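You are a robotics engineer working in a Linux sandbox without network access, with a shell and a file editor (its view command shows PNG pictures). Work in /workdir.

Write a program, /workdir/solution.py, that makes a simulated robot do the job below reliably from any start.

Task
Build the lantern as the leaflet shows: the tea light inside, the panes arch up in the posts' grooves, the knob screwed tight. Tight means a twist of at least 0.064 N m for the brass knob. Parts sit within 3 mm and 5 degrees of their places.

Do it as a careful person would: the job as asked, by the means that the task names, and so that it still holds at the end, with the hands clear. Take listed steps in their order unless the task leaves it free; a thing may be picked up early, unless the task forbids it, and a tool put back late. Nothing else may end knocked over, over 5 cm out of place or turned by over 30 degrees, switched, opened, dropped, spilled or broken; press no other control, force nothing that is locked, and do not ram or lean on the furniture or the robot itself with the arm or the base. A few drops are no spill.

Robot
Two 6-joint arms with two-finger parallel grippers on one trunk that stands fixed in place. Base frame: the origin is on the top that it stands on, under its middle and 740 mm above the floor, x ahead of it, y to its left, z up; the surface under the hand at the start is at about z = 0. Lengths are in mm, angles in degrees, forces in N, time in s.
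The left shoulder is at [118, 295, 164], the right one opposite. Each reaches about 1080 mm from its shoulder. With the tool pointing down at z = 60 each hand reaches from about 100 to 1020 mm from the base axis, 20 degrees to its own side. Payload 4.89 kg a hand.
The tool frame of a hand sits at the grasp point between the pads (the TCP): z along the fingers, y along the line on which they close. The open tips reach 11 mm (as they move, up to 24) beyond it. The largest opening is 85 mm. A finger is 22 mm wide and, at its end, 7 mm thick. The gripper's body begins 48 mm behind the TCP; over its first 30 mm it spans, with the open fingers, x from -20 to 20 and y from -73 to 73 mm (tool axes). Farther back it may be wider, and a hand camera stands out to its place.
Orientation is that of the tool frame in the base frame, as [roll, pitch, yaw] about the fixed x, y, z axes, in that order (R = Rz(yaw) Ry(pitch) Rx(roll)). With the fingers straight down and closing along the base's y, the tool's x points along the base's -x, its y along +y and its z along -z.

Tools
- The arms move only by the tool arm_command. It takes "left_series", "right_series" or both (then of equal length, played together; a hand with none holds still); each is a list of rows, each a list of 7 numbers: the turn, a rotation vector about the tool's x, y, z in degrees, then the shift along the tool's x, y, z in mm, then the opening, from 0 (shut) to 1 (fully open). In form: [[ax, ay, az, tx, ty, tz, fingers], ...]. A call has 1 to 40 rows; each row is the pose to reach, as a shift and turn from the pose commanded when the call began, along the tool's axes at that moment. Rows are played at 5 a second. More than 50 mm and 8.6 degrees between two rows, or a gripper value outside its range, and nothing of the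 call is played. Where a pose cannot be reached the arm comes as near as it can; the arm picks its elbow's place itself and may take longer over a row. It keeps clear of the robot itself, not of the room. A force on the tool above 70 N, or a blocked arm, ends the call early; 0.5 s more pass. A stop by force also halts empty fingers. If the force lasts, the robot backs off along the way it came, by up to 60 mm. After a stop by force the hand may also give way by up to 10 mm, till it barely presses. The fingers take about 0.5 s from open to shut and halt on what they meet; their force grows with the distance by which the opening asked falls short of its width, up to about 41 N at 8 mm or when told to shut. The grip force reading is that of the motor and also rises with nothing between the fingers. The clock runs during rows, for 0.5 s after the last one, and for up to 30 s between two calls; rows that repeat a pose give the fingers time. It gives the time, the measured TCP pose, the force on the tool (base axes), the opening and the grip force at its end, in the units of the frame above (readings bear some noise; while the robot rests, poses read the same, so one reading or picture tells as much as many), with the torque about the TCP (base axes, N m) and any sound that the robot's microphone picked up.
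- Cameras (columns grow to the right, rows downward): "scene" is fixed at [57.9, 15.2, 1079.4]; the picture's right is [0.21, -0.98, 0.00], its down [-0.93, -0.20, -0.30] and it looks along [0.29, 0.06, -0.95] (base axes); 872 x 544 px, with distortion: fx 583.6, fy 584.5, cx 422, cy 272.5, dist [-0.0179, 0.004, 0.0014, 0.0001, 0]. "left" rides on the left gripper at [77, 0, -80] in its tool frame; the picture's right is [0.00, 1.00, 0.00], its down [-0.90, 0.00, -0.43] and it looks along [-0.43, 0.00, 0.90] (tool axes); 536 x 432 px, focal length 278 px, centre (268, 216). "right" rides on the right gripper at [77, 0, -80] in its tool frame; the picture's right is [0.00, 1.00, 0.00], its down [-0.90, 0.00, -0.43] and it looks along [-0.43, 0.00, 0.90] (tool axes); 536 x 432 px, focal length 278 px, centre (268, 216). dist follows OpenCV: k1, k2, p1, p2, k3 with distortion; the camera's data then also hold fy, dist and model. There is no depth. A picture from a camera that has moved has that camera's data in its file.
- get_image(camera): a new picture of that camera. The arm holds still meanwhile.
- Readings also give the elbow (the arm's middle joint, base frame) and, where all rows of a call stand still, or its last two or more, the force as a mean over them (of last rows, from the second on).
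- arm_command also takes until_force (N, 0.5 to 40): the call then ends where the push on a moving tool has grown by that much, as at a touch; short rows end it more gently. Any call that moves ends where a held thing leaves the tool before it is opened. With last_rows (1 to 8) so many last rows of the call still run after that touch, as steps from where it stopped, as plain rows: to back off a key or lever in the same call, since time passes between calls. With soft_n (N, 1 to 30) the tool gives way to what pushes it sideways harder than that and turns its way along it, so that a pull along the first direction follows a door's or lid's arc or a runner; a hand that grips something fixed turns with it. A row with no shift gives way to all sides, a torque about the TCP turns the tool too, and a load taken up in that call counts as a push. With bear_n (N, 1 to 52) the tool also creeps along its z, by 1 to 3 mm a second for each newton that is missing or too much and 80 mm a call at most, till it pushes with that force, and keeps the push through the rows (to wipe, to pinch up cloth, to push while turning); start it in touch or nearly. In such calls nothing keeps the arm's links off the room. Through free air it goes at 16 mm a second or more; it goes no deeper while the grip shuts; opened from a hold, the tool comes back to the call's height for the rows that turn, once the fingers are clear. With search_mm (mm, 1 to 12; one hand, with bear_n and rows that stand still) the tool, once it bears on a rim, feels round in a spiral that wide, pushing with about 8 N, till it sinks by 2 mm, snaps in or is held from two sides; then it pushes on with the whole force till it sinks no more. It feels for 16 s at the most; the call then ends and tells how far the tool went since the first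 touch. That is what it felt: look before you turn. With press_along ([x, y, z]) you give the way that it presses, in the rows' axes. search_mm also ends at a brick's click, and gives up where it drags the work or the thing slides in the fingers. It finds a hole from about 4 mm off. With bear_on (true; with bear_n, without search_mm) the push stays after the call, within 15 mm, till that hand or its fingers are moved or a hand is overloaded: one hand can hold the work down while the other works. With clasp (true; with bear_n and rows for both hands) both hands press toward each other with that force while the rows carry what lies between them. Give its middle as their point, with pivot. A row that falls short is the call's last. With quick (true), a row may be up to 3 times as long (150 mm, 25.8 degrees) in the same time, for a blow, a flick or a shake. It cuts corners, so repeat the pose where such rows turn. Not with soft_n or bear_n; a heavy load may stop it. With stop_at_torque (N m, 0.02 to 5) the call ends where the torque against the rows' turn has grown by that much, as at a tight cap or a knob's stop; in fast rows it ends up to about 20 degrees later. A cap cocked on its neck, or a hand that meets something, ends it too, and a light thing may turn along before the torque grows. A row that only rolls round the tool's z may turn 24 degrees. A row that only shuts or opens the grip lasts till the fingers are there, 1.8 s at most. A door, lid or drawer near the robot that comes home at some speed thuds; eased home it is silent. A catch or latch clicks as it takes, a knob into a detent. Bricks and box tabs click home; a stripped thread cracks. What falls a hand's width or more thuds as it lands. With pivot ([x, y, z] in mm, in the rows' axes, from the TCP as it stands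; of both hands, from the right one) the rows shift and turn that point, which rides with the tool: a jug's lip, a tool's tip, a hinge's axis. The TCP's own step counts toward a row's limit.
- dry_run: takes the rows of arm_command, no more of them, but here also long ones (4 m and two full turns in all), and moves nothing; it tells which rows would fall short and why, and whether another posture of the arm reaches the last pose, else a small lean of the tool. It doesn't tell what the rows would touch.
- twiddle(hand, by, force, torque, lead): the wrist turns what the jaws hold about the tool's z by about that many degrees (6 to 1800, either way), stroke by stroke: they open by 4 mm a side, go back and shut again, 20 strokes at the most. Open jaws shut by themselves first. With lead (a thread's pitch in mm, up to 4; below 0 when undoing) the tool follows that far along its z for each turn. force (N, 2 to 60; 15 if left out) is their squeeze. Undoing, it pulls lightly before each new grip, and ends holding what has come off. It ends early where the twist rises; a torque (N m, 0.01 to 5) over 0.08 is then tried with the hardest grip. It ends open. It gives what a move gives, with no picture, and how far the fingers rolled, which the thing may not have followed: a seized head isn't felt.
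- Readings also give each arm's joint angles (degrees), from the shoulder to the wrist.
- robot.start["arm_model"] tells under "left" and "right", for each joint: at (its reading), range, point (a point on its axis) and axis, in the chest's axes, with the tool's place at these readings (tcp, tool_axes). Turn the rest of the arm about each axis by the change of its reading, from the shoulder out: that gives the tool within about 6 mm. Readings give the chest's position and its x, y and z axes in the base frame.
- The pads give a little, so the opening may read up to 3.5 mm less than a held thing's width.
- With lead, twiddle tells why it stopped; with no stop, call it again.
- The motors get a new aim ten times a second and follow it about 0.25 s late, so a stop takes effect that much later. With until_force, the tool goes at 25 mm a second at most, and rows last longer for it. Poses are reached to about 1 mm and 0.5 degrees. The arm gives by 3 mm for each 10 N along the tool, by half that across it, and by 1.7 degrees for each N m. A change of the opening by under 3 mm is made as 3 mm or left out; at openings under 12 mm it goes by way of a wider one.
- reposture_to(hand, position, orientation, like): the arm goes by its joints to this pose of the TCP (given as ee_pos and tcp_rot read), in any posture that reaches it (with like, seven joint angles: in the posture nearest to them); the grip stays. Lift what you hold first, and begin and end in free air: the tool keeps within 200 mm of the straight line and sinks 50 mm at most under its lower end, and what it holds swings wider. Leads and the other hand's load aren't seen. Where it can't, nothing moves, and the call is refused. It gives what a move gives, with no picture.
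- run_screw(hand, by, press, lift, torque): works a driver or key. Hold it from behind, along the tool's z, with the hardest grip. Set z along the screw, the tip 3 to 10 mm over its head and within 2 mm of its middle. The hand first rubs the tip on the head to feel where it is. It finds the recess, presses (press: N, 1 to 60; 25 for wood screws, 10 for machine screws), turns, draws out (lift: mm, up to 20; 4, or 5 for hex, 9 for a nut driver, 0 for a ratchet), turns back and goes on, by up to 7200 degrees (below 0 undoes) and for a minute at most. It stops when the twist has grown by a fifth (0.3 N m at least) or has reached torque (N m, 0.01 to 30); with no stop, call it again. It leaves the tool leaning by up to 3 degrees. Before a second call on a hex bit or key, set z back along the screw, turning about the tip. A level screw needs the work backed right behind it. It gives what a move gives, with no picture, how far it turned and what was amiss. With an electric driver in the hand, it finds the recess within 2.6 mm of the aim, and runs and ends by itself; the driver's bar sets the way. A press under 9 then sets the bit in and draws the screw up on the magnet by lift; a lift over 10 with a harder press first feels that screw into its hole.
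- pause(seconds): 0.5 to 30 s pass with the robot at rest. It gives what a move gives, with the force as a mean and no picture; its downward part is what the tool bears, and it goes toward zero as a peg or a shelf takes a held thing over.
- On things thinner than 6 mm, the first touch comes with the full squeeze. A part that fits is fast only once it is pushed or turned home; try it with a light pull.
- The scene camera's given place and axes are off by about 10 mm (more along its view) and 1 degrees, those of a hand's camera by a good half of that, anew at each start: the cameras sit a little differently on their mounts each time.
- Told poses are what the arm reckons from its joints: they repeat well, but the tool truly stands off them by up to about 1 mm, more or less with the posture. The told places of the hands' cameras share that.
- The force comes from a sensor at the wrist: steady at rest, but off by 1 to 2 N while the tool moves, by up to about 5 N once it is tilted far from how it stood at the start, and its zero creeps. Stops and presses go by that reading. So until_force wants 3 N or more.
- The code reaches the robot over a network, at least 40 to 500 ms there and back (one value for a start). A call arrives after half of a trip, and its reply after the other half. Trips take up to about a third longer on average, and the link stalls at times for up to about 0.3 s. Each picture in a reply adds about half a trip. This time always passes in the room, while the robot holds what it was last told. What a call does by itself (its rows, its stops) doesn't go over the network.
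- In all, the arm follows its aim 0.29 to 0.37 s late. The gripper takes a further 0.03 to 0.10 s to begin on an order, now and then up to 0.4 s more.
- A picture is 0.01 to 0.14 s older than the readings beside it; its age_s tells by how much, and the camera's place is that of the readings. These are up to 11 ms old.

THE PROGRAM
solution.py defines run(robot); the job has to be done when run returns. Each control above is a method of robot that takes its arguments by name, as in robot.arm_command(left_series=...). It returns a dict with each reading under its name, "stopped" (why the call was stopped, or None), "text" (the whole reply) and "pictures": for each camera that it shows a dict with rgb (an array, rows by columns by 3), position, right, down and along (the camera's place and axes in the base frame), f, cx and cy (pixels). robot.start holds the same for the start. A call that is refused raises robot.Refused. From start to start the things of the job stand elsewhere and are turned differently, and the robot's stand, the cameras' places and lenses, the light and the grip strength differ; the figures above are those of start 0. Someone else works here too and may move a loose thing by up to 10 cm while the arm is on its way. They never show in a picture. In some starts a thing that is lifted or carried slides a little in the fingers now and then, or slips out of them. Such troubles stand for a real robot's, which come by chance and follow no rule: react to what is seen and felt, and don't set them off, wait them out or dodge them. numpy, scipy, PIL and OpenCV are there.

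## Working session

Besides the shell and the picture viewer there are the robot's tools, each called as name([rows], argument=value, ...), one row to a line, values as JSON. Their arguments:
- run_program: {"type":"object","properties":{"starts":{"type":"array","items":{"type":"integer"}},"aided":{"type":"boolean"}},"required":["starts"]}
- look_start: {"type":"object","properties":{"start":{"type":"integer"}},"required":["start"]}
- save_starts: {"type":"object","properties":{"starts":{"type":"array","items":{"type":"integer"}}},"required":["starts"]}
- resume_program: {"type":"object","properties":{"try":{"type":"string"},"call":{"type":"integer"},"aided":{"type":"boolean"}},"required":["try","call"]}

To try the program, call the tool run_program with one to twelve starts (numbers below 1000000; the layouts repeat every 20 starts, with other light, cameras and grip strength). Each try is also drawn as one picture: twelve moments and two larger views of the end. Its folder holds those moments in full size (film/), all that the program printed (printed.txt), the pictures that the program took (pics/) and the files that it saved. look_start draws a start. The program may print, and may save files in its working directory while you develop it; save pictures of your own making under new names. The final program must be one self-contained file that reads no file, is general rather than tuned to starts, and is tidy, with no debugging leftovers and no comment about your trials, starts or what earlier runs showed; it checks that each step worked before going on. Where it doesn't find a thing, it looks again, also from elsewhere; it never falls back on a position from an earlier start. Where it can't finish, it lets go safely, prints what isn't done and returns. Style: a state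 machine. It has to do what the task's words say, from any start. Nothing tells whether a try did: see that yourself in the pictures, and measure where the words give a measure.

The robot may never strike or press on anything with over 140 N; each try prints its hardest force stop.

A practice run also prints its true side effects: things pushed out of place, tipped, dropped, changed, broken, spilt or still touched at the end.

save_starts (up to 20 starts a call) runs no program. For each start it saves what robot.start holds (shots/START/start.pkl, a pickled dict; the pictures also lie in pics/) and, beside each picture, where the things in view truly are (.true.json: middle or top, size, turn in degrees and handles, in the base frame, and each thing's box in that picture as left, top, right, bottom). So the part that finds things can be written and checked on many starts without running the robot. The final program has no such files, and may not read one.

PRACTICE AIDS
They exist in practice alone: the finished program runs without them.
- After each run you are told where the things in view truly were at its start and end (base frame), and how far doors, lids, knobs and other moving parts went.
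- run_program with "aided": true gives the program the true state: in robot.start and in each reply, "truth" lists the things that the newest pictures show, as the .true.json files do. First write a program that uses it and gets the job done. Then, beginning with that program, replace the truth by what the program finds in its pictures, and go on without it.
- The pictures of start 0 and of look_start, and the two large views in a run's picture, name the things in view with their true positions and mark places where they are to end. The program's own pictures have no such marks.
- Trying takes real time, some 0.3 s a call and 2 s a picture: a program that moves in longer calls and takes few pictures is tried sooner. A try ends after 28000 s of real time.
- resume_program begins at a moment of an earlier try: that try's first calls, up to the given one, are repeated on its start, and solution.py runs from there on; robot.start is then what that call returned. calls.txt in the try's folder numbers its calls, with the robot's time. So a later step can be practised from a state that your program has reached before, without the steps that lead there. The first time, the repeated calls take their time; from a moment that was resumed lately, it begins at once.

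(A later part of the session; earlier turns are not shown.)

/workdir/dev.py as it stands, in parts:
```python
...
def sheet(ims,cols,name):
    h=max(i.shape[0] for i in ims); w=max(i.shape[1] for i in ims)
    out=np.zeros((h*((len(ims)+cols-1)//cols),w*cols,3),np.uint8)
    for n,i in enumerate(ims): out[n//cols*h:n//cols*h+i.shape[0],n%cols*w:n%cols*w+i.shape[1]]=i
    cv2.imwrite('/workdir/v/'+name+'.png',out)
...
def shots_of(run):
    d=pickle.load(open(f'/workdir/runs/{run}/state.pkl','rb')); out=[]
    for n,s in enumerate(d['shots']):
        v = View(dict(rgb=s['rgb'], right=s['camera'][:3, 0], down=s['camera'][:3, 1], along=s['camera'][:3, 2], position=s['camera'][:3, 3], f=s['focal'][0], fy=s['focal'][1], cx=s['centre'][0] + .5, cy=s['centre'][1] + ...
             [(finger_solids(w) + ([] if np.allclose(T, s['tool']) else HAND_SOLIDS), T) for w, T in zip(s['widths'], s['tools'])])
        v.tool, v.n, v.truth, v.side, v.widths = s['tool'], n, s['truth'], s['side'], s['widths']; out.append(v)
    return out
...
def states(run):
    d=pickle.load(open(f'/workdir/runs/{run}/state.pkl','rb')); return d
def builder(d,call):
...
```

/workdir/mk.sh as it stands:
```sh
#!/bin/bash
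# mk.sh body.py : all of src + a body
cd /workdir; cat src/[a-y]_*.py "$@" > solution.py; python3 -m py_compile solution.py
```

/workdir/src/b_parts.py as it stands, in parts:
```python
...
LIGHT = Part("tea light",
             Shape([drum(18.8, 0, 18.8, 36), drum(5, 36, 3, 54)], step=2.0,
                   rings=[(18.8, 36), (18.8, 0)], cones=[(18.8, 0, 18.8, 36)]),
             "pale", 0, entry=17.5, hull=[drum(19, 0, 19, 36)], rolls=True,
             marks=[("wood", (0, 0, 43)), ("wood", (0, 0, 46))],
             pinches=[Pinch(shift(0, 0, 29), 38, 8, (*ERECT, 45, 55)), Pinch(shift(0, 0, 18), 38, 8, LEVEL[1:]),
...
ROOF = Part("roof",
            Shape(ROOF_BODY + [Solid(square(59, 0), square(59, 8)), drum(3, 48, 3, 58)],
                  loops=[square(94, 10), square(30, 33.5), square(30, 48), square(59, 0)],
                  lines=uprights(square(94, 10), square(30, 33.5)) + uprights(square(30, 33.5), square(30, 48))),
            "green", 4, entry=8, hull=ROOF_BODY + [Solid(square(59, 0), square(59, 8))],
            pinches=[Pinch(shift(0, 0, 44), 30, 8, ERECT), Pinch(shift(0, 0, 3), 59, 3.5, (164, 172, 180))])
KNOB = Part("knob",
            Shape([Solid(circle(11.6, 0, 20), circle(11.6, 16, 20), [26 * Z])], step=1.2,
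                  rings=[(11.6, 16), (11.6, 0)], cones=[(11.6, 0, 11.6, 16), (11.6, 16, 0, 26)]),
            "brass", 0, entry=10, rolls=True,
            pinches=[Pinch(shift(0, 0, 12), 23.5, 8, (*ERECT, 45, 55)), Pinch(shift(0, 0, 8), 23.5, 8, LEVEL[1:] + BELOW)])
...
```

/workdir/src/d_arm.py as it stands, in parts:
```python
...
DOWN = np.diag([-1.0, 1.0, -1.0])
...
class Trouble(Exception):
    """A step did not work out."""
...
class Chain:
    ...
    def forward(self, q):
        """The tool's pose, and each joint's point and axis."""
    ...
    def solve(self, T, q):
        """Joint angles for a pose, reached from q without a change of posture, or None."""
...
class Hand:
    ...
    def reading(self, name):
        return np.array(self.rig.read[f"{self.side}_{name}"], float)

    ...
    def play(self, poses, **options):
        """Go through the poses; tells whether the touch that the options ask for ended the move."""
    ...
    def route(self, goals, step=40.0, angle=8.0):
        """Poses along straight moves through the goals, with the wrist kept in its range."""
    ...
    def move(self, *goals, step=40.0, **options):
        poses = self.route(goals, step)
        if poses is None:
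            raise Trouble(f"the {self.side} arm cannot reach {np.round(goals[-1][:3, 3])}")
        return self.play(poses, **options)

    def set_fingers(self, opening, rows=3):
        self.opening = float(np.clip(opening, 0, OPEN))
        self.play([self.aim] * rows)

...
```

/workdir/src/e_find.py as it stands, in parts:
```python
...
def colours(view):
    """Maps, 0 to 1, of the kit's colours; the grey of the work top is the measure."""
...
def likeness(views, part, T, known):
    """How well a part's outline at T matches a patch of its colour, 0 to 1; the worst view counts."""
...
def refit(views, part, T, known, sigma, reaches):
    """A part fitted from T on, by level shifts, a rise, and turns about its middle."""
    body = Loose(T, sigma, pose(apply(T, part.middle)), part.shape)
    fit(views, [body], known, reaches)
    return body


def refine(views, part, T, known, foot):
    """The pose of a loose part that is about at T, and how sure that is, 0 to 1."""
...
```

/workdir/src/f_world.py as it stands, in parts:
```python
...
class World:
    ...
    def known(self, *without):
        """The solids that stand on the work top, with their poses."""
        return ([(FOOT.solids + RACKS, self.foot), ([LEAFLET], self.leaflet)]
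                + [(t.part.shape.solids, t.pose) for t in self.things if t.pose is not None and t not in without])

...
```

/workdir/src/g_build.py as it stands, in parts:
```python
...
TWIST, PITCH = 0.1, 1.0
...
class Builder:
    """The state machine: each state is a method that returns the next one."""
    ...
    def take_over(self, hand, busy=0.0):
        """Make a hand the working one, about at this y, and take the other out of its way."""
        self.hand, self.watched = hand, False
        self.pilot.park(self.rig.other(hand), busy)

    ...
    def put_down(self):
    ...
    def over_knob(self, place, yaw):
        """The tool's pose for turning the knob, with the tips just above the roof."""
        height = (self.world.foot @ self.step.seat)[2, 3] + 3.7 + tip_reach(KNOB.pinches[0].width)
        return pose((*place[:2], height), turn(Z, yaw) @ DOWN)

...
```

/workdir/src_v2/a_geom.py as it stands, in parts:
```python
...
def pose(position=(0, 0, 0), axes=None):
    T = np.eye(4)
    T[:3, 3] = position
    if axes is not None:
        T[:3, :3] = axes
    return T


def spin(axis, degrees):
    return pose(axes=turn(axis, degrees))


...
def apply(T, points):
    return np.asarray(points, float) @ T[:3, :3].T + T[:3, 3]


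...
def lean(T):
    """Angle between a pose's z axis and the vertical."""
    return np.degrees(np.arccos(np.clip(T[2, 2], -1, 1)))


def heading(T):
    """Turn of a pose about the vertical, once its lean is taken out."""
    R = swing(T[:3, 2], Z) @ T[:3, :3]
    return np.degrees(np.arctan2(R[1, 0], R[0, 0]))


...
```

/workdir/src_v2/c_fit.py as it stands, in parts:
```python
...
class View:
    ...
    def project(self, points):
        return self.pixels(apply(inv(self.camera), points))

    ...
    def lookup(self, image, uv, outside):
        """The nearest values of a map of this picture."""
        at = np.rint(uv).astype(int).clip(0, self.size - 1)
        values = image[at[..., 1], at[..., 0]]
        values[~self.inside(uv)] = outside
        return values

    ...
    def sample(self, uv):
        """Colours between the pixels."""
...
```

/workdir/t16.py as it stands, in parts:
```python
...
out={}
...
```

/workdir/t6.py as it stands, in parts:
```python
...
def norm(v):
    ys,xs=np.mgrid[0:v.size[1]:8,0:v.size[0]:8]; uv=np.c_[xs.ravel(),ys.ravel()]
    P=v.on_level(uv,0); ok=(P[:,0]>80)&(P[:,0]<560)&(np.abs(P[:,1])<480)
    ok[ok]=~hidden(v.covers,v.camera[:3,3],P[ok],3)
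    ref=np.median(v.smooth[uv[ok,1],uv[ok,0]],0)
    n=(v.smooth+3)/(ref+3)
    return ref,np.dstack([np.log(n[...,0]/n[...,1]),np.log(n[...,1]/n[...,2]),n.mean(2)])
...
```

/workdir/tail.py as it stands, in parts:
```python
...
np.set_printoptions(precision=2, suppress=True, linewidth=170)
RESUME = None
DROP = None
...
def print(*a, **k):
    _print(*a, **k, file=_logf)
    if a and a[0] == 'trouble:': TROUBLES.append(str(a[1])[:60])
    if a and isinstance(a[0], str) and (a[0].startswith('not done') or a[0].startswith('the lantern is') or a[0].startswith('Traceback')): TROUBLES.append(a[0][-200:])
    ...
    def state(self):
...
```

View /workdir/runs/016_start6/film.png

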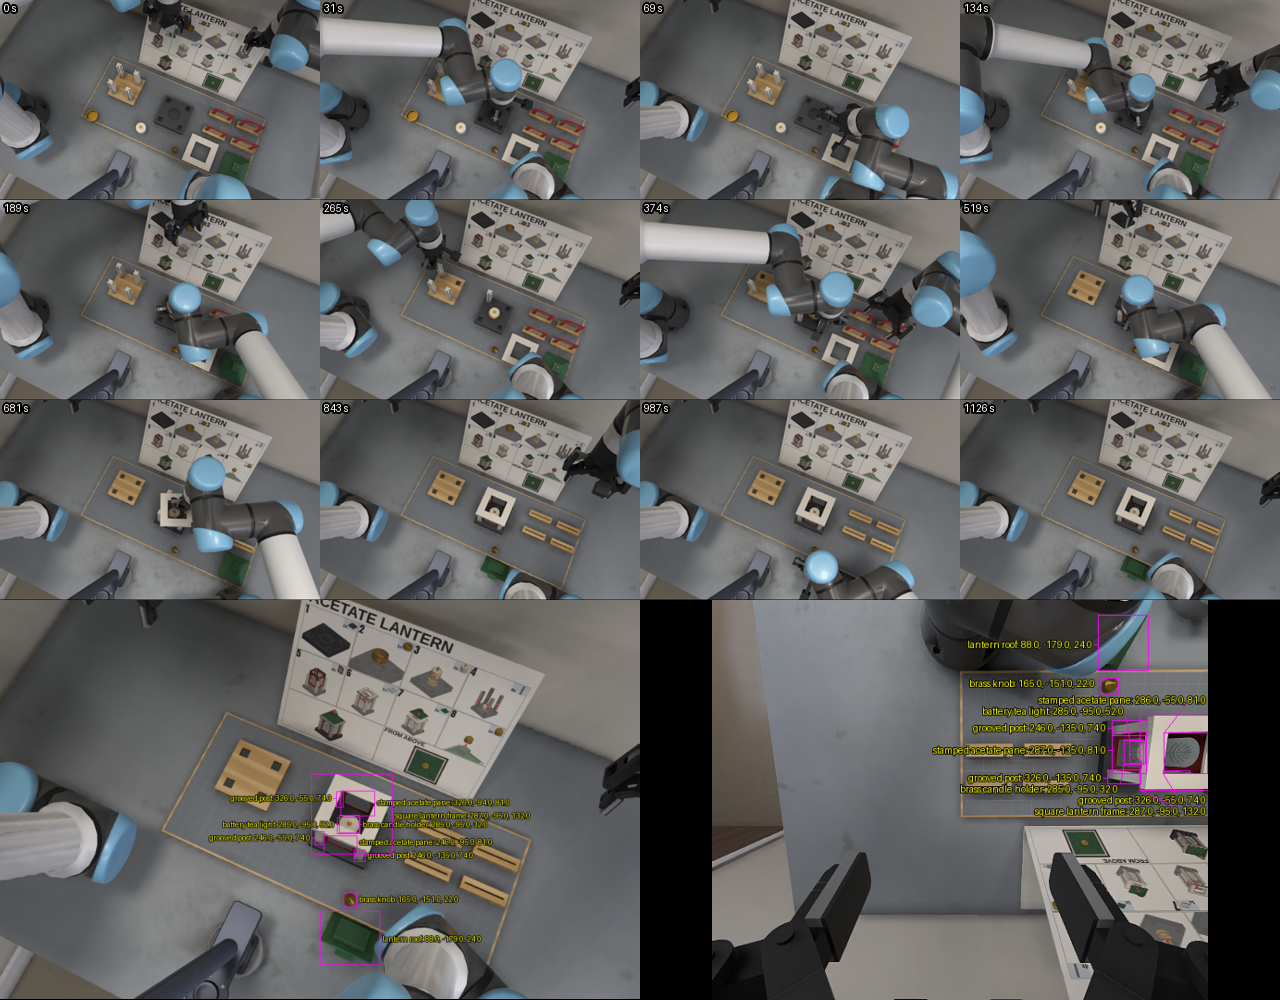

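```bash
cd /workdir && sed -n 346,370p runs/016_start6/log.txt | cut -c1-200; ls runs/016_start5 | grep -v "^f[0-9]"; cat runs/016_start5/printed.txt | tail; python3 - <<'E'
from dev import *
for run in ['016_start5','016_start0','016_start19','015_start5','015_start1','015_start11','015_start14','015_start15','015_start16','015_start17','015_start18','015_start8']:
    d=states(run); out=[]
    for s in d['shots'][-4:]:
        out.append([(t['name'][-5:],t['yaw']) for t in s['truth'] if 'foot' in t['name'] or 'frame' in t['name'] or 'board' in t['name']])
    print(run,out[0],out[-1])
E
grep -A12 "tea light" runs/016_start5/log.txt | sed -n 1,70p | cut -c1-170
```

```text
[find] call 412 t=700 roof right
   cpu 3.0
   at [ 193.12 -371.82   37.36] lean 0.1 yaw 0.2 [([193.0, -372.0, 38.0], 0, -90.0)]
[approach] call 420 t=717 roof right
   dry: left hand would fall short: row 4, 5, 6 (row 4: the arm would meet the other arm; short by 54.0 mm and 1.0 degrees; no clear posture reaches the last 
   dry: left hand would fall short: row 4, 5, 6 (row 4: the arm would meet the other arm; short by 47.0 mm and 6.0 degrees; no clear posture reaches the last 
   dry: left hand would fall short: row 4, 5, 6 (row 4: the arm would meet the other arm; short by 50.0 mm and 6.0 degrees; no clear posture reaches the last 
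   dry: left hand would fall short: row 4, 5, 6 (row 4: the arm would meet the other arm; short by 24.0 mm and 6.0 degrees; no clear posture reaches the last 
   dry: left hand would fall short: row 4, 5, 6 (row 4: the arm would meet the other arm; short by 45.0 mm and 0.0 degrees; no clear posture reaches the last 
   dry: left hand would fall short: row 4, 5, 6 (row 4: the arm would meet the other arm; short by 62.0 mm and 2.0 degrees; no clear posture reaches the last 
[grasp] call 432 t=735 roof right
[carry] call 436 t=742 roof right
[put_down] call 436 t=742 roof right
   dry: right hand would fall short: row 2, 3, 4, 5, 6, 7, 8, 9, 10, 11 (row 2: the arm would meet the robot's body; short by 24.0 mm and 37.0 degrees; anothe
     true-held [ 22.11   0.2  -17.75] tilt 104 vs 0.1 w 30.1
     fit check_hold pic 114 [ 0.11 -0.06 -0.    0.01  0.01 -0.01] sup 0.03/194 sd [0.39 0.26 0.24 0.1  0.65 0.1 ]
     fit check_hold pic 114 [-0.39 -0.01 -7.98  0.    5.89 -0.  ] sup 0.10/198 sd [0.57 0.21 0.83 0.1  0.9  0.1 ]
   at [  76.08 -174.24   41.83] lean 0.5 yaw -0.3 [([88.0, -179.0, 24.0], 130, -90.0)]
[find] call 446 t=765 roof right
[search] call 449 t=767 roof right
   at [  92.04 -176.61   29.54] lean 0.6 yaw 84.5 [([88.0, -179.0, 24.0], 130, -90.0)]
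[find] call 458 t=780 roof right
[search] call 461 t=785 roof right
   at [  91.39 -176.55   29.55] lean 0.6 yaw 84.1 [([88.0, -179.0, 24.0], 130, -90.0)]
[find] call 469 t=795 roof right
calls.txt
film
film.png
log.txt
pics
printed.txt
solution.py
state.pkl
2 troubles; ['the lantern is built']
016_start5 [('frame', 0.0), (' foot', -90.0), ('board', -90.0)] [('frame', -5.0), (' foot', -94.0), ('board', -90.0)]
016_start0 [('frame', -180.0), (' foot', -90.0), ('board', -90.0)] [('frame', 179.0), (' foot', -90.0), ('board', -90.0)]
016_start19 [('frame', -180.0), (' foot', -90.0), ('board', -90.0)] [('frame', 179.0), (' foot', -90.0), ('board', -90.0)]
015_start5 [('frame', 0.0), (' foot', -90.0), ('board', -90.0)] [('frame', -1.0), (' foot', -90.0), ('board', -90.0)]
015_start1 [('frame', -180.0), (' foot', -90.0), ('board', -90.0)] [('frame', 179.0), (' foot', -90.0), ('board', -90.0)]
015_start11 [('frame', -90.0), (' foot', -90.0), ('board', -90.0)] [('frame', -91.0), (' foot', -90.0), ('board', -90.0)]
015_start14 [('frame', -90.0), (' foot', -90.0), ('board', -90.0)] [('frame', -91.0), (' foot', -90.0), ('board', -90.0)]
015_start15 [('frame', 90.0), (' foot', -90.0), ('board', -90.0)] [('frame', 90.0), (' foot', -90.0), ('board', -90.0)]
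015_start16 [('frame', -90.0), (' foot', -90.0), ('board', -90.0)] [('frame', -90.0), (' foot', -90.0), ('board', -90.0)]
015_start17 [('frame', 180.0), (' foot', -90.0), ('board', -90.0)] [('frame', 180.0), (' foot', -90.0), ('board', -90.0)]
015_start18 [('frame', 91.0), (' foot', -90.0), ('board', -90.0)] [('frame', 89.0), (' foot', -90.0), ('board', -90.0)]
015_start8 [('frame', -90.0), (' foot', -90.0), ('board', -90.0)] [('frame', -91.0), (' foot', -90.0), ('board', -90.0)]
[find] call 108 t=188 tea light left
   cpu 3.6
   at [211.03 296.03  18.74] lean 90.0 yaw -3.8 [([194.0, 297.0, 19.0], 91, 84.0)]
[approach] call 116 t=200 tea light left
   cpu 4.1
[grasp] call 118 t=207 tea light left
[carry] call 122 t=214 tea light left
[put_down] call 122 t=214 tea light left
     true-held [16.18 -0.28  5.63] tilt 91 vs 90.0 w 37.1
     fit check_hold pic 33 [-0.7  -0.26  0.35  0.   -1.18  0.  ] sup 0.61/90 sd [0.17 0.09 0.18 0.1  0.33 0.1 ]
     fit check_hold pic 33 [-1.1   0.03  1.63 -0.   -2.73  0.  ] sup 0.58/89 sd [0.29 0.09 0.25 0.1  0.49 0.1 ]
   at [275.13 195.52  27.78] lean 89.8 yaw -90.1 [([276.0, 214.0, 28.0], 91, 0.0)]
[find] call 129 t=227 tea light left
   cpu 4.1
   at [276.51 195.97  27.45] lean 89.9 yaw -98.2 [([276.0, 214.0, 28.0], 91, 0.0)]
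[approach] call 135 t=235 tea light left
   cpu 5.8
[grasp] call 137 t=246 tea light left
trouble: the tea light is not where it was
[recover] call 138 t=246 tea light left
[find] call 140 t=249 tea light left
   cpu 3.9
   at [275.93 214.16  28.01] lean 90.0 yaw 81.4 [([276.0, 214.0, 28.0], 91, 0.0)]
[approach] call 146 t=257 tea light left
   cpu 5.6
[grasp] call 149 t=273 tea light left
[carry] call 153 t=280 tea light left
[hand_over] call 153 t=280 tea light left
     true-held [-0.19  0.38 -0.95] tilt 46 vs 44.9 w 37.1
     fit check_hold pic 41 [ 0.17 -0.15 -0.32  0.    0.8  -0.  ] sup 0.70/196 sd [0.1  0.06 0.06 0.1  0.17 0.09]
     fit check_hold pic 41 [-1.44 -0.05 -0.58  0.    2.67 -0.  ] sup 0.56/198 sd [0.07 0.06 0.07 0.1  0.13 0.09]
[carry] call 166 t=304 tea light right
[insert] call 168 t=307 tea light right
     true-held [ 0.04 -0.16  0.02] tilt 1 vs 0.3 w 37.1
     fit seat_in pic 43 [-0.31 -0.01 -0.02 -0.05  0.    0.07] sup 0.95/582 sd [0.03 0.05 0.08 0.07 0.08 0.04]
     fit seat_in pic 43 [-0.09  0.13 -0.56 -0.22 -0.03 -0.  ] sup 0.88/153 sd [0.17 0.16 0.2  0.35 0.36 0.8 ]
     fit check_hold pic 43 [ 0.31 -0.1   0.09 -0.   -1.47 -0.  ] sup 0.66/167 sd [0.11 0.07 0.16 0.09 0.25 0.1 ]
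     fit check_hold pic 43 [-0.58  0.27  0.44 -0.02  3.36  0.  ] sup 0.62/169 sd [0.11 0.07 0.13 0.09 0.28 0.1 ]
     true-held [-0.26  0.07 -0.16] tilt 2 vs 0.2 w 37.1
     fit seat_in pic 45 [-0.08  0.15 -0.   -0.04  0.02  0.07] sup 0.96/559 sd [0.03 0.04 0.07 0.07 0.07 0.04]
     fit seat_in pic 45 [-0.17  0.12 -0.73 -0.15 -0.04 -0.  ] sup 0.82/137 sd [0.17 0.16 0.17 0.34 0.35 0.8 ]
     fit check_hold pic 45 [ 0.46 -0.09 -0.19  0.01 -1.5   0.  ] sup 0.64/165 sd [0.1  0.06 0.16 0.09 0.23 0.1 ]
     fit check_hold pic 45 [-0.56  0.09 -0.75 -0.01  1.38  0.  ] sup 0.60/164 sd [0.11 0.08 0.17 0.09 0.21 0.1 ]
insert tea light [0 0] above 1.23 [0.1 1.  0.8]
[release] call 177 t=319 tea light right
   at [384.94   5.4   52.73] lean 0.2 yaw -0.0 [([385.0, 6.0, 52.0], 0, -145.0)]
[verify] call 179 t=322 tea light right
     fit seat_in pic 47 [ 0.04 -0.2  -0.06 -0.02  0.04  0.05] sup 0.95/700 sd [0.03 0.05 0.08 0.07 0.07 0.04]
     fit seat_in pic 47 [-0.36  0.18  0.56  0.07 -0.11  0.  ] sup 0.64/225 sd [0.16 0.15 0.23 0.35 0.36 0.8 ]
     fit verify pic 47 [-0.28  0.13  0.47 -0.25  0.22  0.  ] sup 0.95/164 sd [0.19 0.16 0.14 0.26 0.31 1.5 ]
seated tea light [-0.28  0.13  0.47 -0.25  0.22  0.  ] 0.95 164 0.6 0.3
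[choose] call 181 t=322 tea light right
[find] call 181 t=322 post right
   at [445.06 184.77  69.  ] lean 0.0 yaw 0.0 [([445.0, 185.0, 69.0], 0, 180.0)]
[find_in_rack] call 181 t=322 post right
     fit in_rack pic 48 [-0.07 -0.78 -0.43 -0.27 -0.   -0.73] sup 0.86/266 sd [0.35 0.53 0.35 0.25 0.17 0.42]
   at [445.   183.99  68.57] lean 0.0 yaw -0.7 [([445.0, 185.0, 69.0], 0, 180.0)]
[approach] call 186 t=328 post left
[grasp] call 188 t=330 post left
     fit in_rack pic 49 [-0.16 -0.2  -0.39 -0.3   0.03 -0.14] sup 0.86/460 sd [0.12 0.27 0.23 0.16 0.07 0.34]
[carry] call 192 t=337 post left
[insert] call 195 t=344 post left
     true-held [ 0.3   0.   -0.56] tilt 0 vs 0.2 w 16.0
     fit seat_in pic 51 [-0.2  -0.04 -0.54  0.03 -0.   -0.05] sup 0.95/645 sd [0.07 0.06 0.16 0.08 0.08 0.05]
```

```bash
cd /workdir && grep -n -B22 -A32 "held thing left" runs/016_start5/log.txt | sed -n 1,75p | cut -c1-170; python3 - <<'E'
from dev import *
ims=[]
for run,ns in (('016_start5',(30,31,32,34,35,36,37,38)),('016_start19',(22,23,24,25))):
    S=shots_of(run)
    for n in ns:
        v=S[n]; t=[t for t in v.truth if 'tea light' in t['name']]
        if not t: continue
        uv=v.project(np.array([t[0]['centre']]))[0]
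        im=cv2.getRectSubPix(np.ascontiguousarray(v.rgb[:,:,::-1]),(130,130),tuple(map(float,uv)))
        im=cv2.resize(im,(312,312),interpolation=cv2.INTER_CUBIC); cv2.putText(im,f'{run[4:]} {n}',(3,14),0,.5,(0,255,0)); ims.append(im)
sheet(ims,4,'a')
E
```

```text
1-[survey] call 0 t=0  
2-     fit calibrate pic 8 [ 9.08 -3.24 -0.17  0.   -0.    0.01] sup 0.95/2494 sd [0.18 0.19 0.56 0.   0.   0.16]
3-     mount [ 1.68 -0.46  3.97 -0.62 -0.08 -0.48] [0.37 0.38 0.52 0.06 0.09 0.14]
4-     fit calibrate pic 15 [ 0.13 -0.06  0.07  0.   -0.    0.01] sup 0.98/2192 sd [0.18 0.18 0.55 0.   0.   0.15]
5-     mount [ 5.57  0.01 18.88  0.    0.06  0.18] [0.31 0.34 0.51 0.06 0.08 0.14]
6-   cpu 24.3
7-[choose] call 51 t=59  right
8-[find] call 51 t=59 candle holder right
9-   cpu 4.4
10-   at [501.19 272.03  19.28] lean 0.1 yaw 1.5 [([501.0, 272.0, 19.0], 0, 145.0)]
11-[approach] call 59 t=88 candle holder left
12-[grasp] call 63 t=103 candle holder left
13-[carry] call 67 t=110 candle holder left
14:   STOP arm_command stopped in row 6 (left hand): the held thing left the tool; the commanded pose is now the measured one [496.3  261.5  190.77] []
15:trouble: stopped in row 6 (left hand): the held thing left the tool; the commanded pose is now the measured one
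16-[recover] call 69 t=112 candle holder left
17-[find] call 71 t=115 candle holder left
18-   at [496.3 261.5  19. ] lean 0.0 yaw 0.0 [([505.0, 276.0, 19.0], 0, 137.0)]
19-[search] call 71 t=115 candle holder left
20-   at [503.61 277.06  19.  ] lean 0.0 yaw 0.0 [([505.0, 276.0, 19.0], 0, 137.0)]
21-[examine] call 74 t=116 candle holder left
22-   cpu 12.6
23-   at [504.88 275.67  19.11] lean 1.0 yaw 50.1 [([505.0, 276.0, 19.0], 0, 137.0)]
24-[approach] call 85 t=142 candle holder left
25-[grasp] call 88 t=158 candle holder left
26-[carry] call 92 t=164 candle holder left
27-[insert] call 95 t=173 candle holder left
28-     true-held [ 0.28 -0.49  0.01] tilt 1 vs 0.2 w 42.9
29-     fit seat_in pic 25 [-0.13  0.14  0.06  0.04 -0.04 -0.  ] sup 0.95/577 sd [0.04 0.04 0.08 0.06 0.06 0.04]
30-     fit check_hold pic 25 [-0.31  0.06  0.57  0.03 -0.13  0.  ] sup 0.72/283 sd [0.08 0.05 0.09 0.09 0.15 0.1 ]
31-     fit check_hold pic 25 [-0.33  0.05  0.59  0.03 -0.13  0.  ] sup 0.72/283 sd [0.07 0.05 0.09 0.09 0.15 0.1 ]
32-     true-held [ 0.97 -0.19 -0.87] tilt 1 vs 0.3 w 42.9
33-     fit seat_in pic 27 [-0.2  -0.    0.06  0.01 -0.07  0.03] sup 0.94/600 sd [0.03 0.04 0.06 0.05 0.05 0.03]
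34-     fit check_hold pic 27 [-0.27  0.14  0.47  0.01 -0.27  0.  ] sup 0.69/284 sd [0.08 0.06 0.11 0.09 0.16 0.1 ]
35-     fit check_hold pic 27 [-0.31  0.13  0.53  0.01 -0.29  0.  ] sup 0.68/284 sd [0.08 0.06 0.11 0.09 0.16 0.1 ]
36-insert candle holder [0 0] above -0.43 [ 0.1 -0.4  1. ]
37-[release] call 104 t=184 candle holder left
38-   at [384.97   4.73  31.63] lean 0.2 yaw 0.1 [([385.0, 5.0, 32.0], 0, -62.0)]
39-[verify] call 106 t=188 candle holder left
40-     fit seat_in pic 29 [-0.11  0.02 -0.01  0.05 -0.06 -0.01] sup 0.91/738 sd [0.05 0.05 0.11 0.07 0.07 0.04]
41-     fit verify pic 29 [ 0.53 -0.46 -0.86 -1.28 -1.5  -0.  ] sup 0.84/221 sd [0.14 0.14 0.12 0.37 0.4  1.5 ]
42-seated candle holder [ 0.53 -0.46 -0.86 -1.28 -1.5  -0.  ] 0.84 221 0.9 2.0
43-[choose] call 108 t=188 candle holder left
44-[find] call 108 t=188 tea light left
45-   cpu 3.6
46-   at [211.03 296.03  18.74] lean 90.0 yaw -3.8 [([194.0, 297.0, 19.0], 91, 84.0)]
47-[approach] call 116 t=200 tea light left
```

View /workdir/v/a.png

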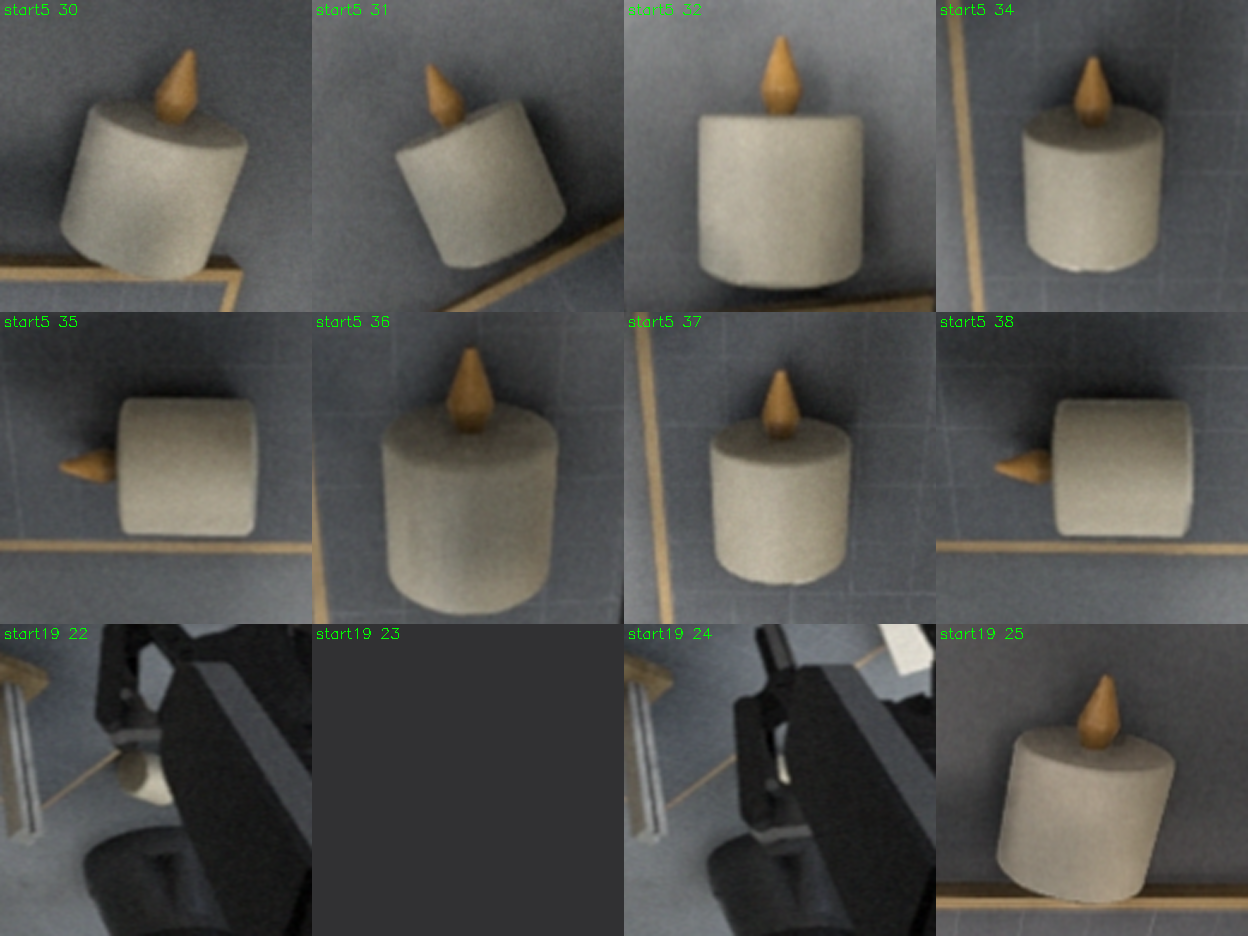

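```bash
cd /workdir && cat > t24.py <<'E'
from dev import *
d=states('016_start5'); S=shots_of('016_start5')
for call,ns in ((116,(30,31)),(135,(34,35)),(146,(37,38))):
    b=builder(d,call); th=b.thing; known=b.world.known(th)
    vs=[S[n] for n in ns]
    for T in (th.pose, th.pose@LIGHT.flip):
        T2,sure=refine(vs,LIGHT,T,known,b.world.foot)
        body=refit(vs,LIGHT,T2,known,(.1,.1,.1,.1,.1,.1),(2,))
        print(call,apply(T2,27*Z),'sure %.2f like %.2f sup %.2f seen %d'%(sure,likeness(vs,LIGHT,T2,known),body.support,body.seen))
        for v in vs:
            uv=v.project(apply(T2,[(0,0,41),(0,0,43),(0,0,46)])); print('    ',{k:v.lookup(m,uv,0).round(1).tolist() for k,m in colours(v).items() if k in('wood','brass','red')}, v.sample(uv)[1])
E
python3 t24.py
```

```text
116 [211.04 296.05  18.63] sure 0.65 like 0.70 sup 0.59 seen 246
     {'brass': [0.0, 0.0, 0.0], 'wood': [0.0, 0.0, 0.5], 'red': [0.0, 0.0, 0.0]} [133.03 128.72 116.22]
     {'brass': [0.0, 0.0, 0.0], 'wood': [0.0, 0.0, 0.0], 'red': [0.0, 0.0, 0.0]} [38.15 37.29 36.81]
116 [193.09 297.9   18.72] sure 0.82 like 0.98 sup 0.59 seen 236
     {'brass': [0.0, 0.0, 0.10000000149011612], 'wood': [1.0, 1.0, 1.0], 'red': [0.0, 0.0, 0.0]} [158.73 120.2   72.96]
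     {'brass': [0.10000000149011612, 0.5, 0.6000000238418579], 'wood': [1.0, 1.0, 1.0], 'red': [0.0, 0.0, 0.0]} [133.29  98.01  51.3 ]
135 [276.47 195.97  27.46] sure 0.64 like 0.52 sup 0.67 seen 212
     {'brass': [0.0, 0.0, 0.0], 'wood': [0.0, 0.0, 0.0], 'red': [0.0, 0.0, 0.0]} [180.57 172.39 154.59]
     {'brass': [0.0, 0.0, 0.0], 'wood': [0.0, 0.0, 0.0], 'red': [0.0, 0.0, 0.0]} [73.96 77.08 78.57]
135 [275.92 214.06  27.64] sure 0.78 like 0.86 sup 0.66 seen 207
     {'brass': [0.0, 0.10000000149011612, 0.30000001192092896], 'wood': [1.0, 1.0, 1.0], 'red': [0.0, 0.0, 0.0]} [138.56 100.29  57.95]
     {'brass': [0.20000000298023224, 0.6000000238418579, 0.8999999761581421], 'wood': [1.0, 1.0, 1.0], 'red': [0.0, 0.0, 0.0]} [105.42  77.58  41.06]
146 [275.91 214.17  28.03] sure 0.80 like 0.87 sup 0.64 seen 209
     {'brass': [0.0, 0.20000000298023224, 0.30000001192092896], 'wood': [1.0, 1.0, 1.0], 'red': [0.0, 0.0, 0.0]} [145.21 107.17  61.86]
     {'brass': [0.20000000298023224, 0.5, 0.699999988079071], 'wood': [1.0, 1.0, 1.0], 'red': [0.0, 0.0, 0.0]} [114.79  86.71  46.13]
146 [275.99 196.18  28.05] sure 0.61 like 0.57 sup 0.62 seen 213
     {'brass': [0.0, 0.0, 0.0], 'wood': [0.0, 0.0, 0.0], 'red': [0.0, 0.0, 0.0]} [184.05 175.57 157.61]
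     {'brass': [0.0, 0.0, 0.0], 'wood': [0.0, 0.0, 0.0], 'red': [0.0, 0.0, 0.0]} [79.93 83.49 84.26]
```

```bash
cd /workdir && cat > t25.py <<'E'
from dev import *
d=states('016_start6')
b=builder(d,436); h=b.hand
print(b.grip.kind,b.grip.slant,h.aim[:3,3],lean(h.aim))
print(h.chain.forward(h.joints)[1])
goals=[]
def mv(*g,**o):
    goals.append(g); raise Trouble('x')
h.move=mv
class D(Dummy):
    n=0
    def dry_run(self,**a):
        D.n+=1
        return dict(text='short' if D.n==1 else 'ok',stopped=None)
b.rig.robot=D()
try: b.put_down()
except Trouble: pass
q=h.joints;T0=h.aim
for T in h.route(goals[0]):
    q=h.chain.solve(T,q); P=h.chain.forward(q)[1]
    load=apply(T@b.hold,ROOF.points)
    dd=[np.linalg.norm(load[:,None]-np.linspace(a,c,12)[None],axis=2).min() for a,c in ((P[0]*(1,1,0),P[1]*(0,0,1)+P[0]*(1,1,0)),(P[1]*(0,0,1)+P[0]*(1,1,0),P[1]),(P[1],P[2]))]
    print(T[:3,3],lean(T@b.hold).round(),np.round(dd))
E
python3 t25.py; sed -n '436,442p' runs/016_start6/calls.txt | cut -c1-200
```

```text
(0, 0, -24.0) 23.99999999999997 [ 199.82 -371.87   91.5 ] 155.92771184906064
[[  59.9  -419.8   164.1 ]
 [ 112.03 -292.02  164.1 ]
 [-168.72 -318.97  507.96]
 [ 163.86 -454.68  351.09]
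 [ 211.83 -337.09  351.09]
 [ 257.3  -371.79  221.75]]
[ 199.82 -371.87  126.5 ] 0.0 [87. 97. 98.]
[ 199.82 -371.87  161.5 ] 0.0 [87. 68. 70.]
[ 199.82 -371.87  196.5 ] 0.0 [87. 48. 51.]
[ 199.82 -371.87  231.5 ] 0.0 [88. 48. 51.]
[ 199.82 -371.87  266.5 ] 0.0 [101.  69.  71.]
[ 197.2 -367.5  266.5] 3.0 [103.  67.  70.]
[ 194.58 -363.13  266.5 ] 7.0 [104.  66.  67.]
[ 191.96 -358.76  266.5 ] 10.0 [105.  66.  65.]
[ 189.34 -354.39  266.5 ] 13.0 [106.  66.  65.]
[ 186.72 -350.02  266.5 ] 16.0 [107.  66.  66.]
[ 184.1  -345.65  266.5 ] 19.0 [107.  67.  67.]
[ 181.48 -341.28  266.5 ] 22.0 [107.  66.  69.]
[ 178.86 -336.91  266.5 ] 25.0 [106.  66.  70.]
[ 176.24 -332.54  266.5 ] 28.0 [104.  66.  70.]
[ 173.62 -328.17  266.5 ] 30.0 [102.  66.  71.]
[ 171.  -323.8  266.5] 33.0 [100.  65.  72.]
[ 168.38 -319.43  266.5 ] 35.0 [98. 65. 72.]
[ 165.76 -315.06  266.5 ] 37.0 [97. 65. 72.]
[ 163.14 -310.69  266.5 ] 39.0 [96. 66. 72.]
[ 160.52 -306.32  266.5 ] 41.0 [96. 66. 72.]
[ 157.9  -301.95  266.5 ] 43.0 [98. 67. 72.]
[ 155.28 -297.58  266.5 ] 44.0 [100.  67.  72.]
[ 152.66 -293.21  266.5 ] 46.0 [103.  69.  72.]
[ 150.04 -288.84  266.5 ] 47.0 [108.  70.  73.]
[ 147.42 -284.47  266.5 ] 47.0 [113.  72.  74.]
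[ 144.8 -280.1  266.5] 48.0 [119.  74.  75.]
[ 142.18 -275.73  266.5 ] 48.0 [124.  75.  77.]
[ 139.56 -271.36  266.5 ] 48.0 [128.  77.  78.]
[ 136.94 -266.99  266.5 ] 48.0 [131.  79.  79.]
[ 134.32 -262.62  266.5 ] 47.0 [132.  80.  80.]
[ 131.7  -258.25  266.5 ] 47.0 [132.  82.  82.]
[ 129.08 -253.88  266.5 ] 46.0 [132.  84.  84.]
[ 126.46 -249.51  266.5 ] 44.0 [133.  85.  85.]
[ 123.84 -245.14  266.5 ] 43.0 [136.  87.  86.]
[ 121.22 -240.77  266.5 ] 41.0 [141.  88.  86.]
[ 118.6  -236.41  266.5 ] 39.0 [147.  89.  87.]
[ 115.98 -232.04  266.5 ] 37.0 [154.  90.  89.]
[ 113.36 -227.67  266.5 ] 35.0 [159.  91.  91.]
[ 110.74 -223.3   266.5 ] 33.0 [163.  93.  93.]
[ 108.12 -218.93  266.5 ] 30.0 [163.  96.  96.]
[ 105.5  -214.56  266.5 ] 28.0 [161.  99.  99.]
[ 102.88 -210.19  266.5 ] 25.0 [161. 100. 100.]
[ 100.26 -205.82  266.5 ] 22.0 [162. 101. 101.]
[  97.64 -201.45  266.5 ] 19.0 [165. 102. 102.]
[  95.02 -197.08  266.5 ] 16.0 [169. 104. 104.]
[  92.39 -192.71  266.5 ] 13.0 [175. 105. 105.]
[  89.77 -188.34  266.5 ] 10.0 [183. 105. 105.]
[  87.15 -183.97  266.5 ] 6.0 [192. 106. 106.]
[  84.53 -179.6   266.5 ] 3.0 [199. 107. 107.]
[  81.91 -175.23  266.5 ] 0.0 [204. 109. 109.]
[  81.91 -175.23  229.86] 0.0 [198.  97.  97.]
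[  81.91 -175.23  193.22] 0.0 [198.  98.  98.]
[  81.91 -175.23  156.58] 0.0 [198. 111. 111.]
[  81.91 -175.23  119.94] 0.0 [198. 133. 133.]
[  81.91 -175.23   83.3 ] 0.0 [198. 161. 161.]
436 742.5 s arm_command
437 743.1 s dry_run
438 743.8 s dry_run
439 749.6 s arm_command
440 754.5 s arm_command
441 757.4 s arm_command
442 757.7 s get_image
```

```bash
cd /workdir && cat > /tmp/exp.py <<'E'

def screw(self):
    hand, thing = self.hand, self.thing
    thing.pose, thing.fallen, self.hold = hand.tool @ self.hold, True, None
    spot = self.over_knob(thing.pose[:3, 3], heading(hand.tool @ pose(axes=DOWN)))
    self.take_over(hand)
    def yaws():
        r = self.rig.call('get_image', camera='scene'); r2 = self.rig.call('get_image', camera=hand.side)
        return {t['name'][-5:]: (t['yaw'], t['centre'][2]) for t in (r.get('truth') or []) + (r2.get('truth') or []) if t['name'][-4:] in ('foot', 'rame', 'roof', 'knob')}
    for _ in range(10):
        r = self.rig.call("twiddle", hand=hand.side, by=450, torque=0.04, lead=PITCH)
        stopped = r["stopped"] or ""
        hand.aim = hand.tool
        hand.set_fingers(KNOB.pinches[0].width + 10, rows=2)
        hand.move(spot, step=5)
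        if stopped: print(r['text']); break
    print(yaws())
    hand.set_fingers(0)
    m0 = hand.reading('moment')
    for k in range(40):
        hand.play([hand.aim @ spin(Z, 1.5)] * 3)
        m = hand.reading('moment') - m0
        print(k, 'roll %.1f' % heading(hand.tool @ pose(axes=DOWN)), m, hand.force, yaws() if k % 2 else '')
        if abs(m[2]) > 0.4: break
    hand.set_fingers(40)
    return None
Builder.screw = screw
E
sed "s#^RESUME = None#RESUME = ('/workdir/runs/016_start5/state.pkl', 507)#" tail.py > /tmp/tail_r.py; ./mk.sh /tmp/tail_r.py /tmp/exp.py
```

```text
(no output)
```

resume_program(try="016_start5", call=507, aided=true)

```text
start 5: the program ran to its end; ended at 1027 s after 66 calls; force stops 0; side effects: none; picture: runs/017_start5/film.png
truly, at the start (base frame, mm): brass candle holder middle [501.0, 272.0, 19.0], turned 145.0 degrees; battery tea light middle [194.0, 297.0, 19.0], turned 84.0 degrees; grooved post middle [375.0, 255.0, 69.0], turned -90.0 degrees; grooved post middle [445.0, 255.0, 69.0], turned 0.0 degrees; grooved post middle [375.0, 185.0, 69.0], turned 0.0 degrees; grooved post middle [445.0, 185.0, 69.0], turned 180.0 degrees; stamped acetate pane middle [448.0, -160.0, 61.0], turned -90.0 degrees; stamped acetate pane middle [378.0, -160.0, 61.0], turned -90.0 degrees; stamped acetate pane middle [448.0, -270.0, 61.0], turned -90.0 degrees; stamped acetate pane middle [378.0, -270.0, 61.0], turned -90.0 degrees; square lantern frame middle [214.0, 68.0, 14.0], turned 7.0 degrees; lantern roof middle [273.0, -181.0, 38.0], turned -101.0 degrees; brass knob middle [210.0, -70.0, 13.0], turned -115.0 degrees; lantern leaflet middle [637.0, -2.0, 133.0], turned -91.0 degrees; lantern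 foot middle [385.0, 5.0, 19.0], turned -90.0 degrees; lantern board middle [375.0, 5.0, 14.0], turned -90.0 degrees
truly, at the end (base frame, mm): brass candle holder middle [385.0, 5.0, 32.0], turned -63.0 degrees; grooved post middle [425.0, -35.0, 74.0], turned -91.0 degrees; grooved post middle [346.0, 45.0, 74.0], turned 88.0 degrees; grooved post middle [345.0, -35.0, 74.0], turned 179.0 degrees; grooved post middle [425.0, 44.0, 74.0], turned -2.0 degrees; stamped acetate pane middle [345.0, 6.0, 81.0], turned -91.0 degrees; square lantern frame middle [386.0, 5.0, 132.0], turned -2.0 degrees; lantern roof middle [386.0, 5.0, 161.0], turned -93.0 degrees; brass knob middle [386.0, 5.0, 193.0], turned -88.0 degrees; lantern foot middle [385.0, 5.0, 19.0], turned -91.0 degrees; lantern board middle [375.0, 5.0, 14.0], turned -90.0 degrees; lantern leaflet middle [637.0, -2.0, 133.0], turned -91.0 degrees
-1 troubles; []
```

```bash
cd /workdir && cut -c1-220 runs/017_start5/log.txt | head -80
```

```text
   twiddle ['fingers rolled: 450.0', 'strokes: 4']
   twiddle ['fingers rolled: 450.0', 'strokes: 4']
   twiddle ['fingers rolled: 450.0', 'strokes: 4']
   twiddle ['fingers rolled: 450.0', 'strokes: 4']
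   STOP twiddle the twist at the wrist rose to the torque asked for [385.67   4.46 207.93] []
   twiddle ['fingers rolled: 341.0', 'strokes: 5']
time: 986.9
left_ee_pos: [338.4, 334.2, 420.1]
left_tcp_rot: [179.8, -15.3, -179.7]
left_wrist_force: [0.6, -0.3, 0.1]
left_mean force: [0.58, -0.25, -0.1]
left_moment: [0.05, 0.02, -0.04]
left_grip_width: 85.1
left_finger_force: 0.0
left_joint angles: [-8.2, -19.9, 0.0, 92.7, 57.7, 92.2, -7.6]
left_elbow: [-82.0, 393.2, 564.0]
right_ee_pos: [385.8, 4.4, 208.0]
right_tcp_rot: [179.9, 0.0, -126.4]
right_wrist_force: [-0.1, 0.9, 0.0]
right_mean force: [-0.15, 0.88, 0.09]
right_moment: [-0.1, -0.02, 0.0]
right_grip_width: 35.5
right_finger_force: 0.2
right_joint angles: [37.9, 6.8, 0.0, 103.5, 110.3, 89.9, -15.7]
right_elbow: [95.0, -384.1, 586.0]
chest position: [-0.0, 0.1, 164.1]
chest axes: [[1.0, 0.0, 0.0], [0.0, 1.0, 0.0], [0.0, 0.0, 1.0]]
fingers rolled: 341.0
strokes: 5
stopped: the twist at the wrist rose to the torque asked for
{'frame': (-1.0, 132.0), ' roof': (-91.0, 161.0), ' knob': (-77.0, 193.0), ' foot': (-90.0, 19.0)}
0 roll 43.8 [-0.05 -0.1   0.05] [0.  1.2 0.8] 
1 roll 42.4 [-0.08 -0.07  0.09] [0.1 1.3 0.8] {'frame': (-3.0, 132.0), ' roof': (-94.0, 161.0), ' knob': (-80.0, 193.0), ' foot': (-90.0, 19.0)}
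2 roll 40.9 [-0.09 -0.1   0.11] [-0.1  1.1  0.4] 
3 roll 39.4 [-0.13 -0.06  0.11] [0.2 1.5 0.4] {'frame': (-3.0, 132.0), ' roof': (-94.0, 161.0), ' knob': (-83.0, 193.0), ' foot': (-90.0, 19.0)}
4 roll 38.0 [-0.16 -0.08  0.12] [0.  1.7 0.8] 
5 roll 36.3 [-0.08 -0.05  0.11] [0.2 1.2 0.2] {'frame': (-3.0, 132.0), ' roof': (-94.0, 161.0), ' knob': (-86.0, 193.0), ' foot': (-90.0, 19.0)}
6 roll 34.9 [-0.03 -0.09  0.12] [0.  0.8 0.7] 
7 roll 33.4 [-0.06 -0.16  0.12] [-0.2  1.1  0.3] {'frame': (-3.0, 132.0), ' roof': (-94.0, 161.0), ' knob': (-89.0, 193.0), ' foot': (-90.0, 19.0)}
8 roll 32.3 [-0.1  -0.09  0.27] [0.2 0.8 0.3] 
9 roll 30.8 [-0.13 -0.14  0.31] [-0.2  1.3  0.8] {'frame': (-4.0, 132.0), ' roof': (-95.0, 161.0), ' knob': (-90.0, 193.0), ' foot': (-90.0, 19.0)}
10 roll 29.2 [-0.11 -0.07  0.31] [0.6 1.3 0.1] 
11 roll 27.6 [-0.15 -0.11  0.3 ] [-0.1  1.6  0.7] {'frame': (-4.0, 132.0), ' roof': (-95.0, 161.0), ' knob': (-90.0, 193.0), ' foot': (-90.0, 19.0)}
12 roll 26.1 [-0.11 -0.06  0.27] [0.2 1.3 0.8] 
13 roll 24.7 [-0.06 -0.13  0.23] [-0.6  0.9  0. ] {'frame': (-4.0, 132.0), ' roof': (-95.0, 161.0), ' knob': (-90.0, 193.0), ' foot': (-90.0, 19.0)}
14 roll 22.9 [-0.13 -0.16  0.22] [-0.5  1.5  0.5] 
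15 roll 21.6 [-0.1  -0.11  0.2 ] [-0.2  1.3  0. ] {'frame': (-4.0, 132.0), ' roof': (-95.0, 161.0), ' knob': (-90.0, 193.0), ' foot': (-90.0, 19.0)}
16 roll 20.1 [-0.05 -0.15  0.19] [-0.4  0.9  0.4] 
17 roll 18.5 [-0.04 -0.08  0.16] [0.1 0.9 0.4] {'frame': (-4.0, 132.0), ' roof': (-95.0, 161.0), ' knob': (-90.0, 193.0), ' foot': (-90.0, 19.0)}
18 roll 17.1 [-0.12 -0.07  0.2 ] [0.1 1.4 0.5] 
19 roll 15.5 [-0.07 -0.07  0.26] [0.  1.  0.5] {'frame': (-4.0, 132.0), ' roof': (-95.0, 161.0), ' knob': (-91.0, 193.0), ' foot': (-90.0, 19.0)}
20 roll 14.1 [-0.07 -0.13  0.3 ] [-0.3  0.9  0.7] 
21 roll 12.7 [-0.05 -0.2   0.35] [-1.1  2.1  0.9] {'frame': (-4.0, 132.0), ' roof': (-95.0, 161.0), ' knob': (-91.0, 193.0), ' foot': (-90.0, 19.0)}
22 roll 11.3 [-0.09 -0.09  0.42] [-0.3  1.4  0.6] 
calls 573 pictures 139 cpu 2
```

```bash
cd /workdir && cat > t26.py <<'E'
import glob,pickle,numpy as np,os
for f in sorted(glob.glob('runs/*/state.pkl')):
    try: d=pickle.load(open(f,'rb'))
    except Exception as e: continue
    last={}; out=[]
    names={n:(c,nm) for c,(nm,_,n) in sorted(d['saved'].items())}
    for n,s in enumerate(d['shots']):
        for t in s['truth'] or []:
            if 'post' in t['name'] or 'pane' in t['name']: continue
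            c=np.array(t['centre']); k=t['name']
            if k in last and 8<np.linalg.norm(c-last[k][0]) and abs(c[2]-last[k][0][2])<12 and c[2]<45 and last[k][0][2]<45: out.append(f"{k.split()[-1]} {last[k][0][:2].astype(int)}->{c[:2].astype(int)} pic{last[k][1]}-{n}")
            last[k]=(c,n)
    if out: print(f.split('/')[1],out)
E
python3 t26.py
```

```text
013_start0 ['holder [219 208]->[179 260] pic15-16', 'holder [179 260]->[171 271] pic16-17']
013_start10 ['light [160 -84]->[138  -4] pic23-24']
013_start9 ['holder [177  74]->[225  85] pic19-20']
015_start1 ['roof [ 291 -231]->[ 302 -197] pic109-110', 'knob [295 155]->[298  99] pic124-125', 'knob [298  99]->[300  59] pic125-126']
015_start5 ['light [315 125]->[371 115] pic43-44', 'light [371 115]->[413 108] pic44-45']
```

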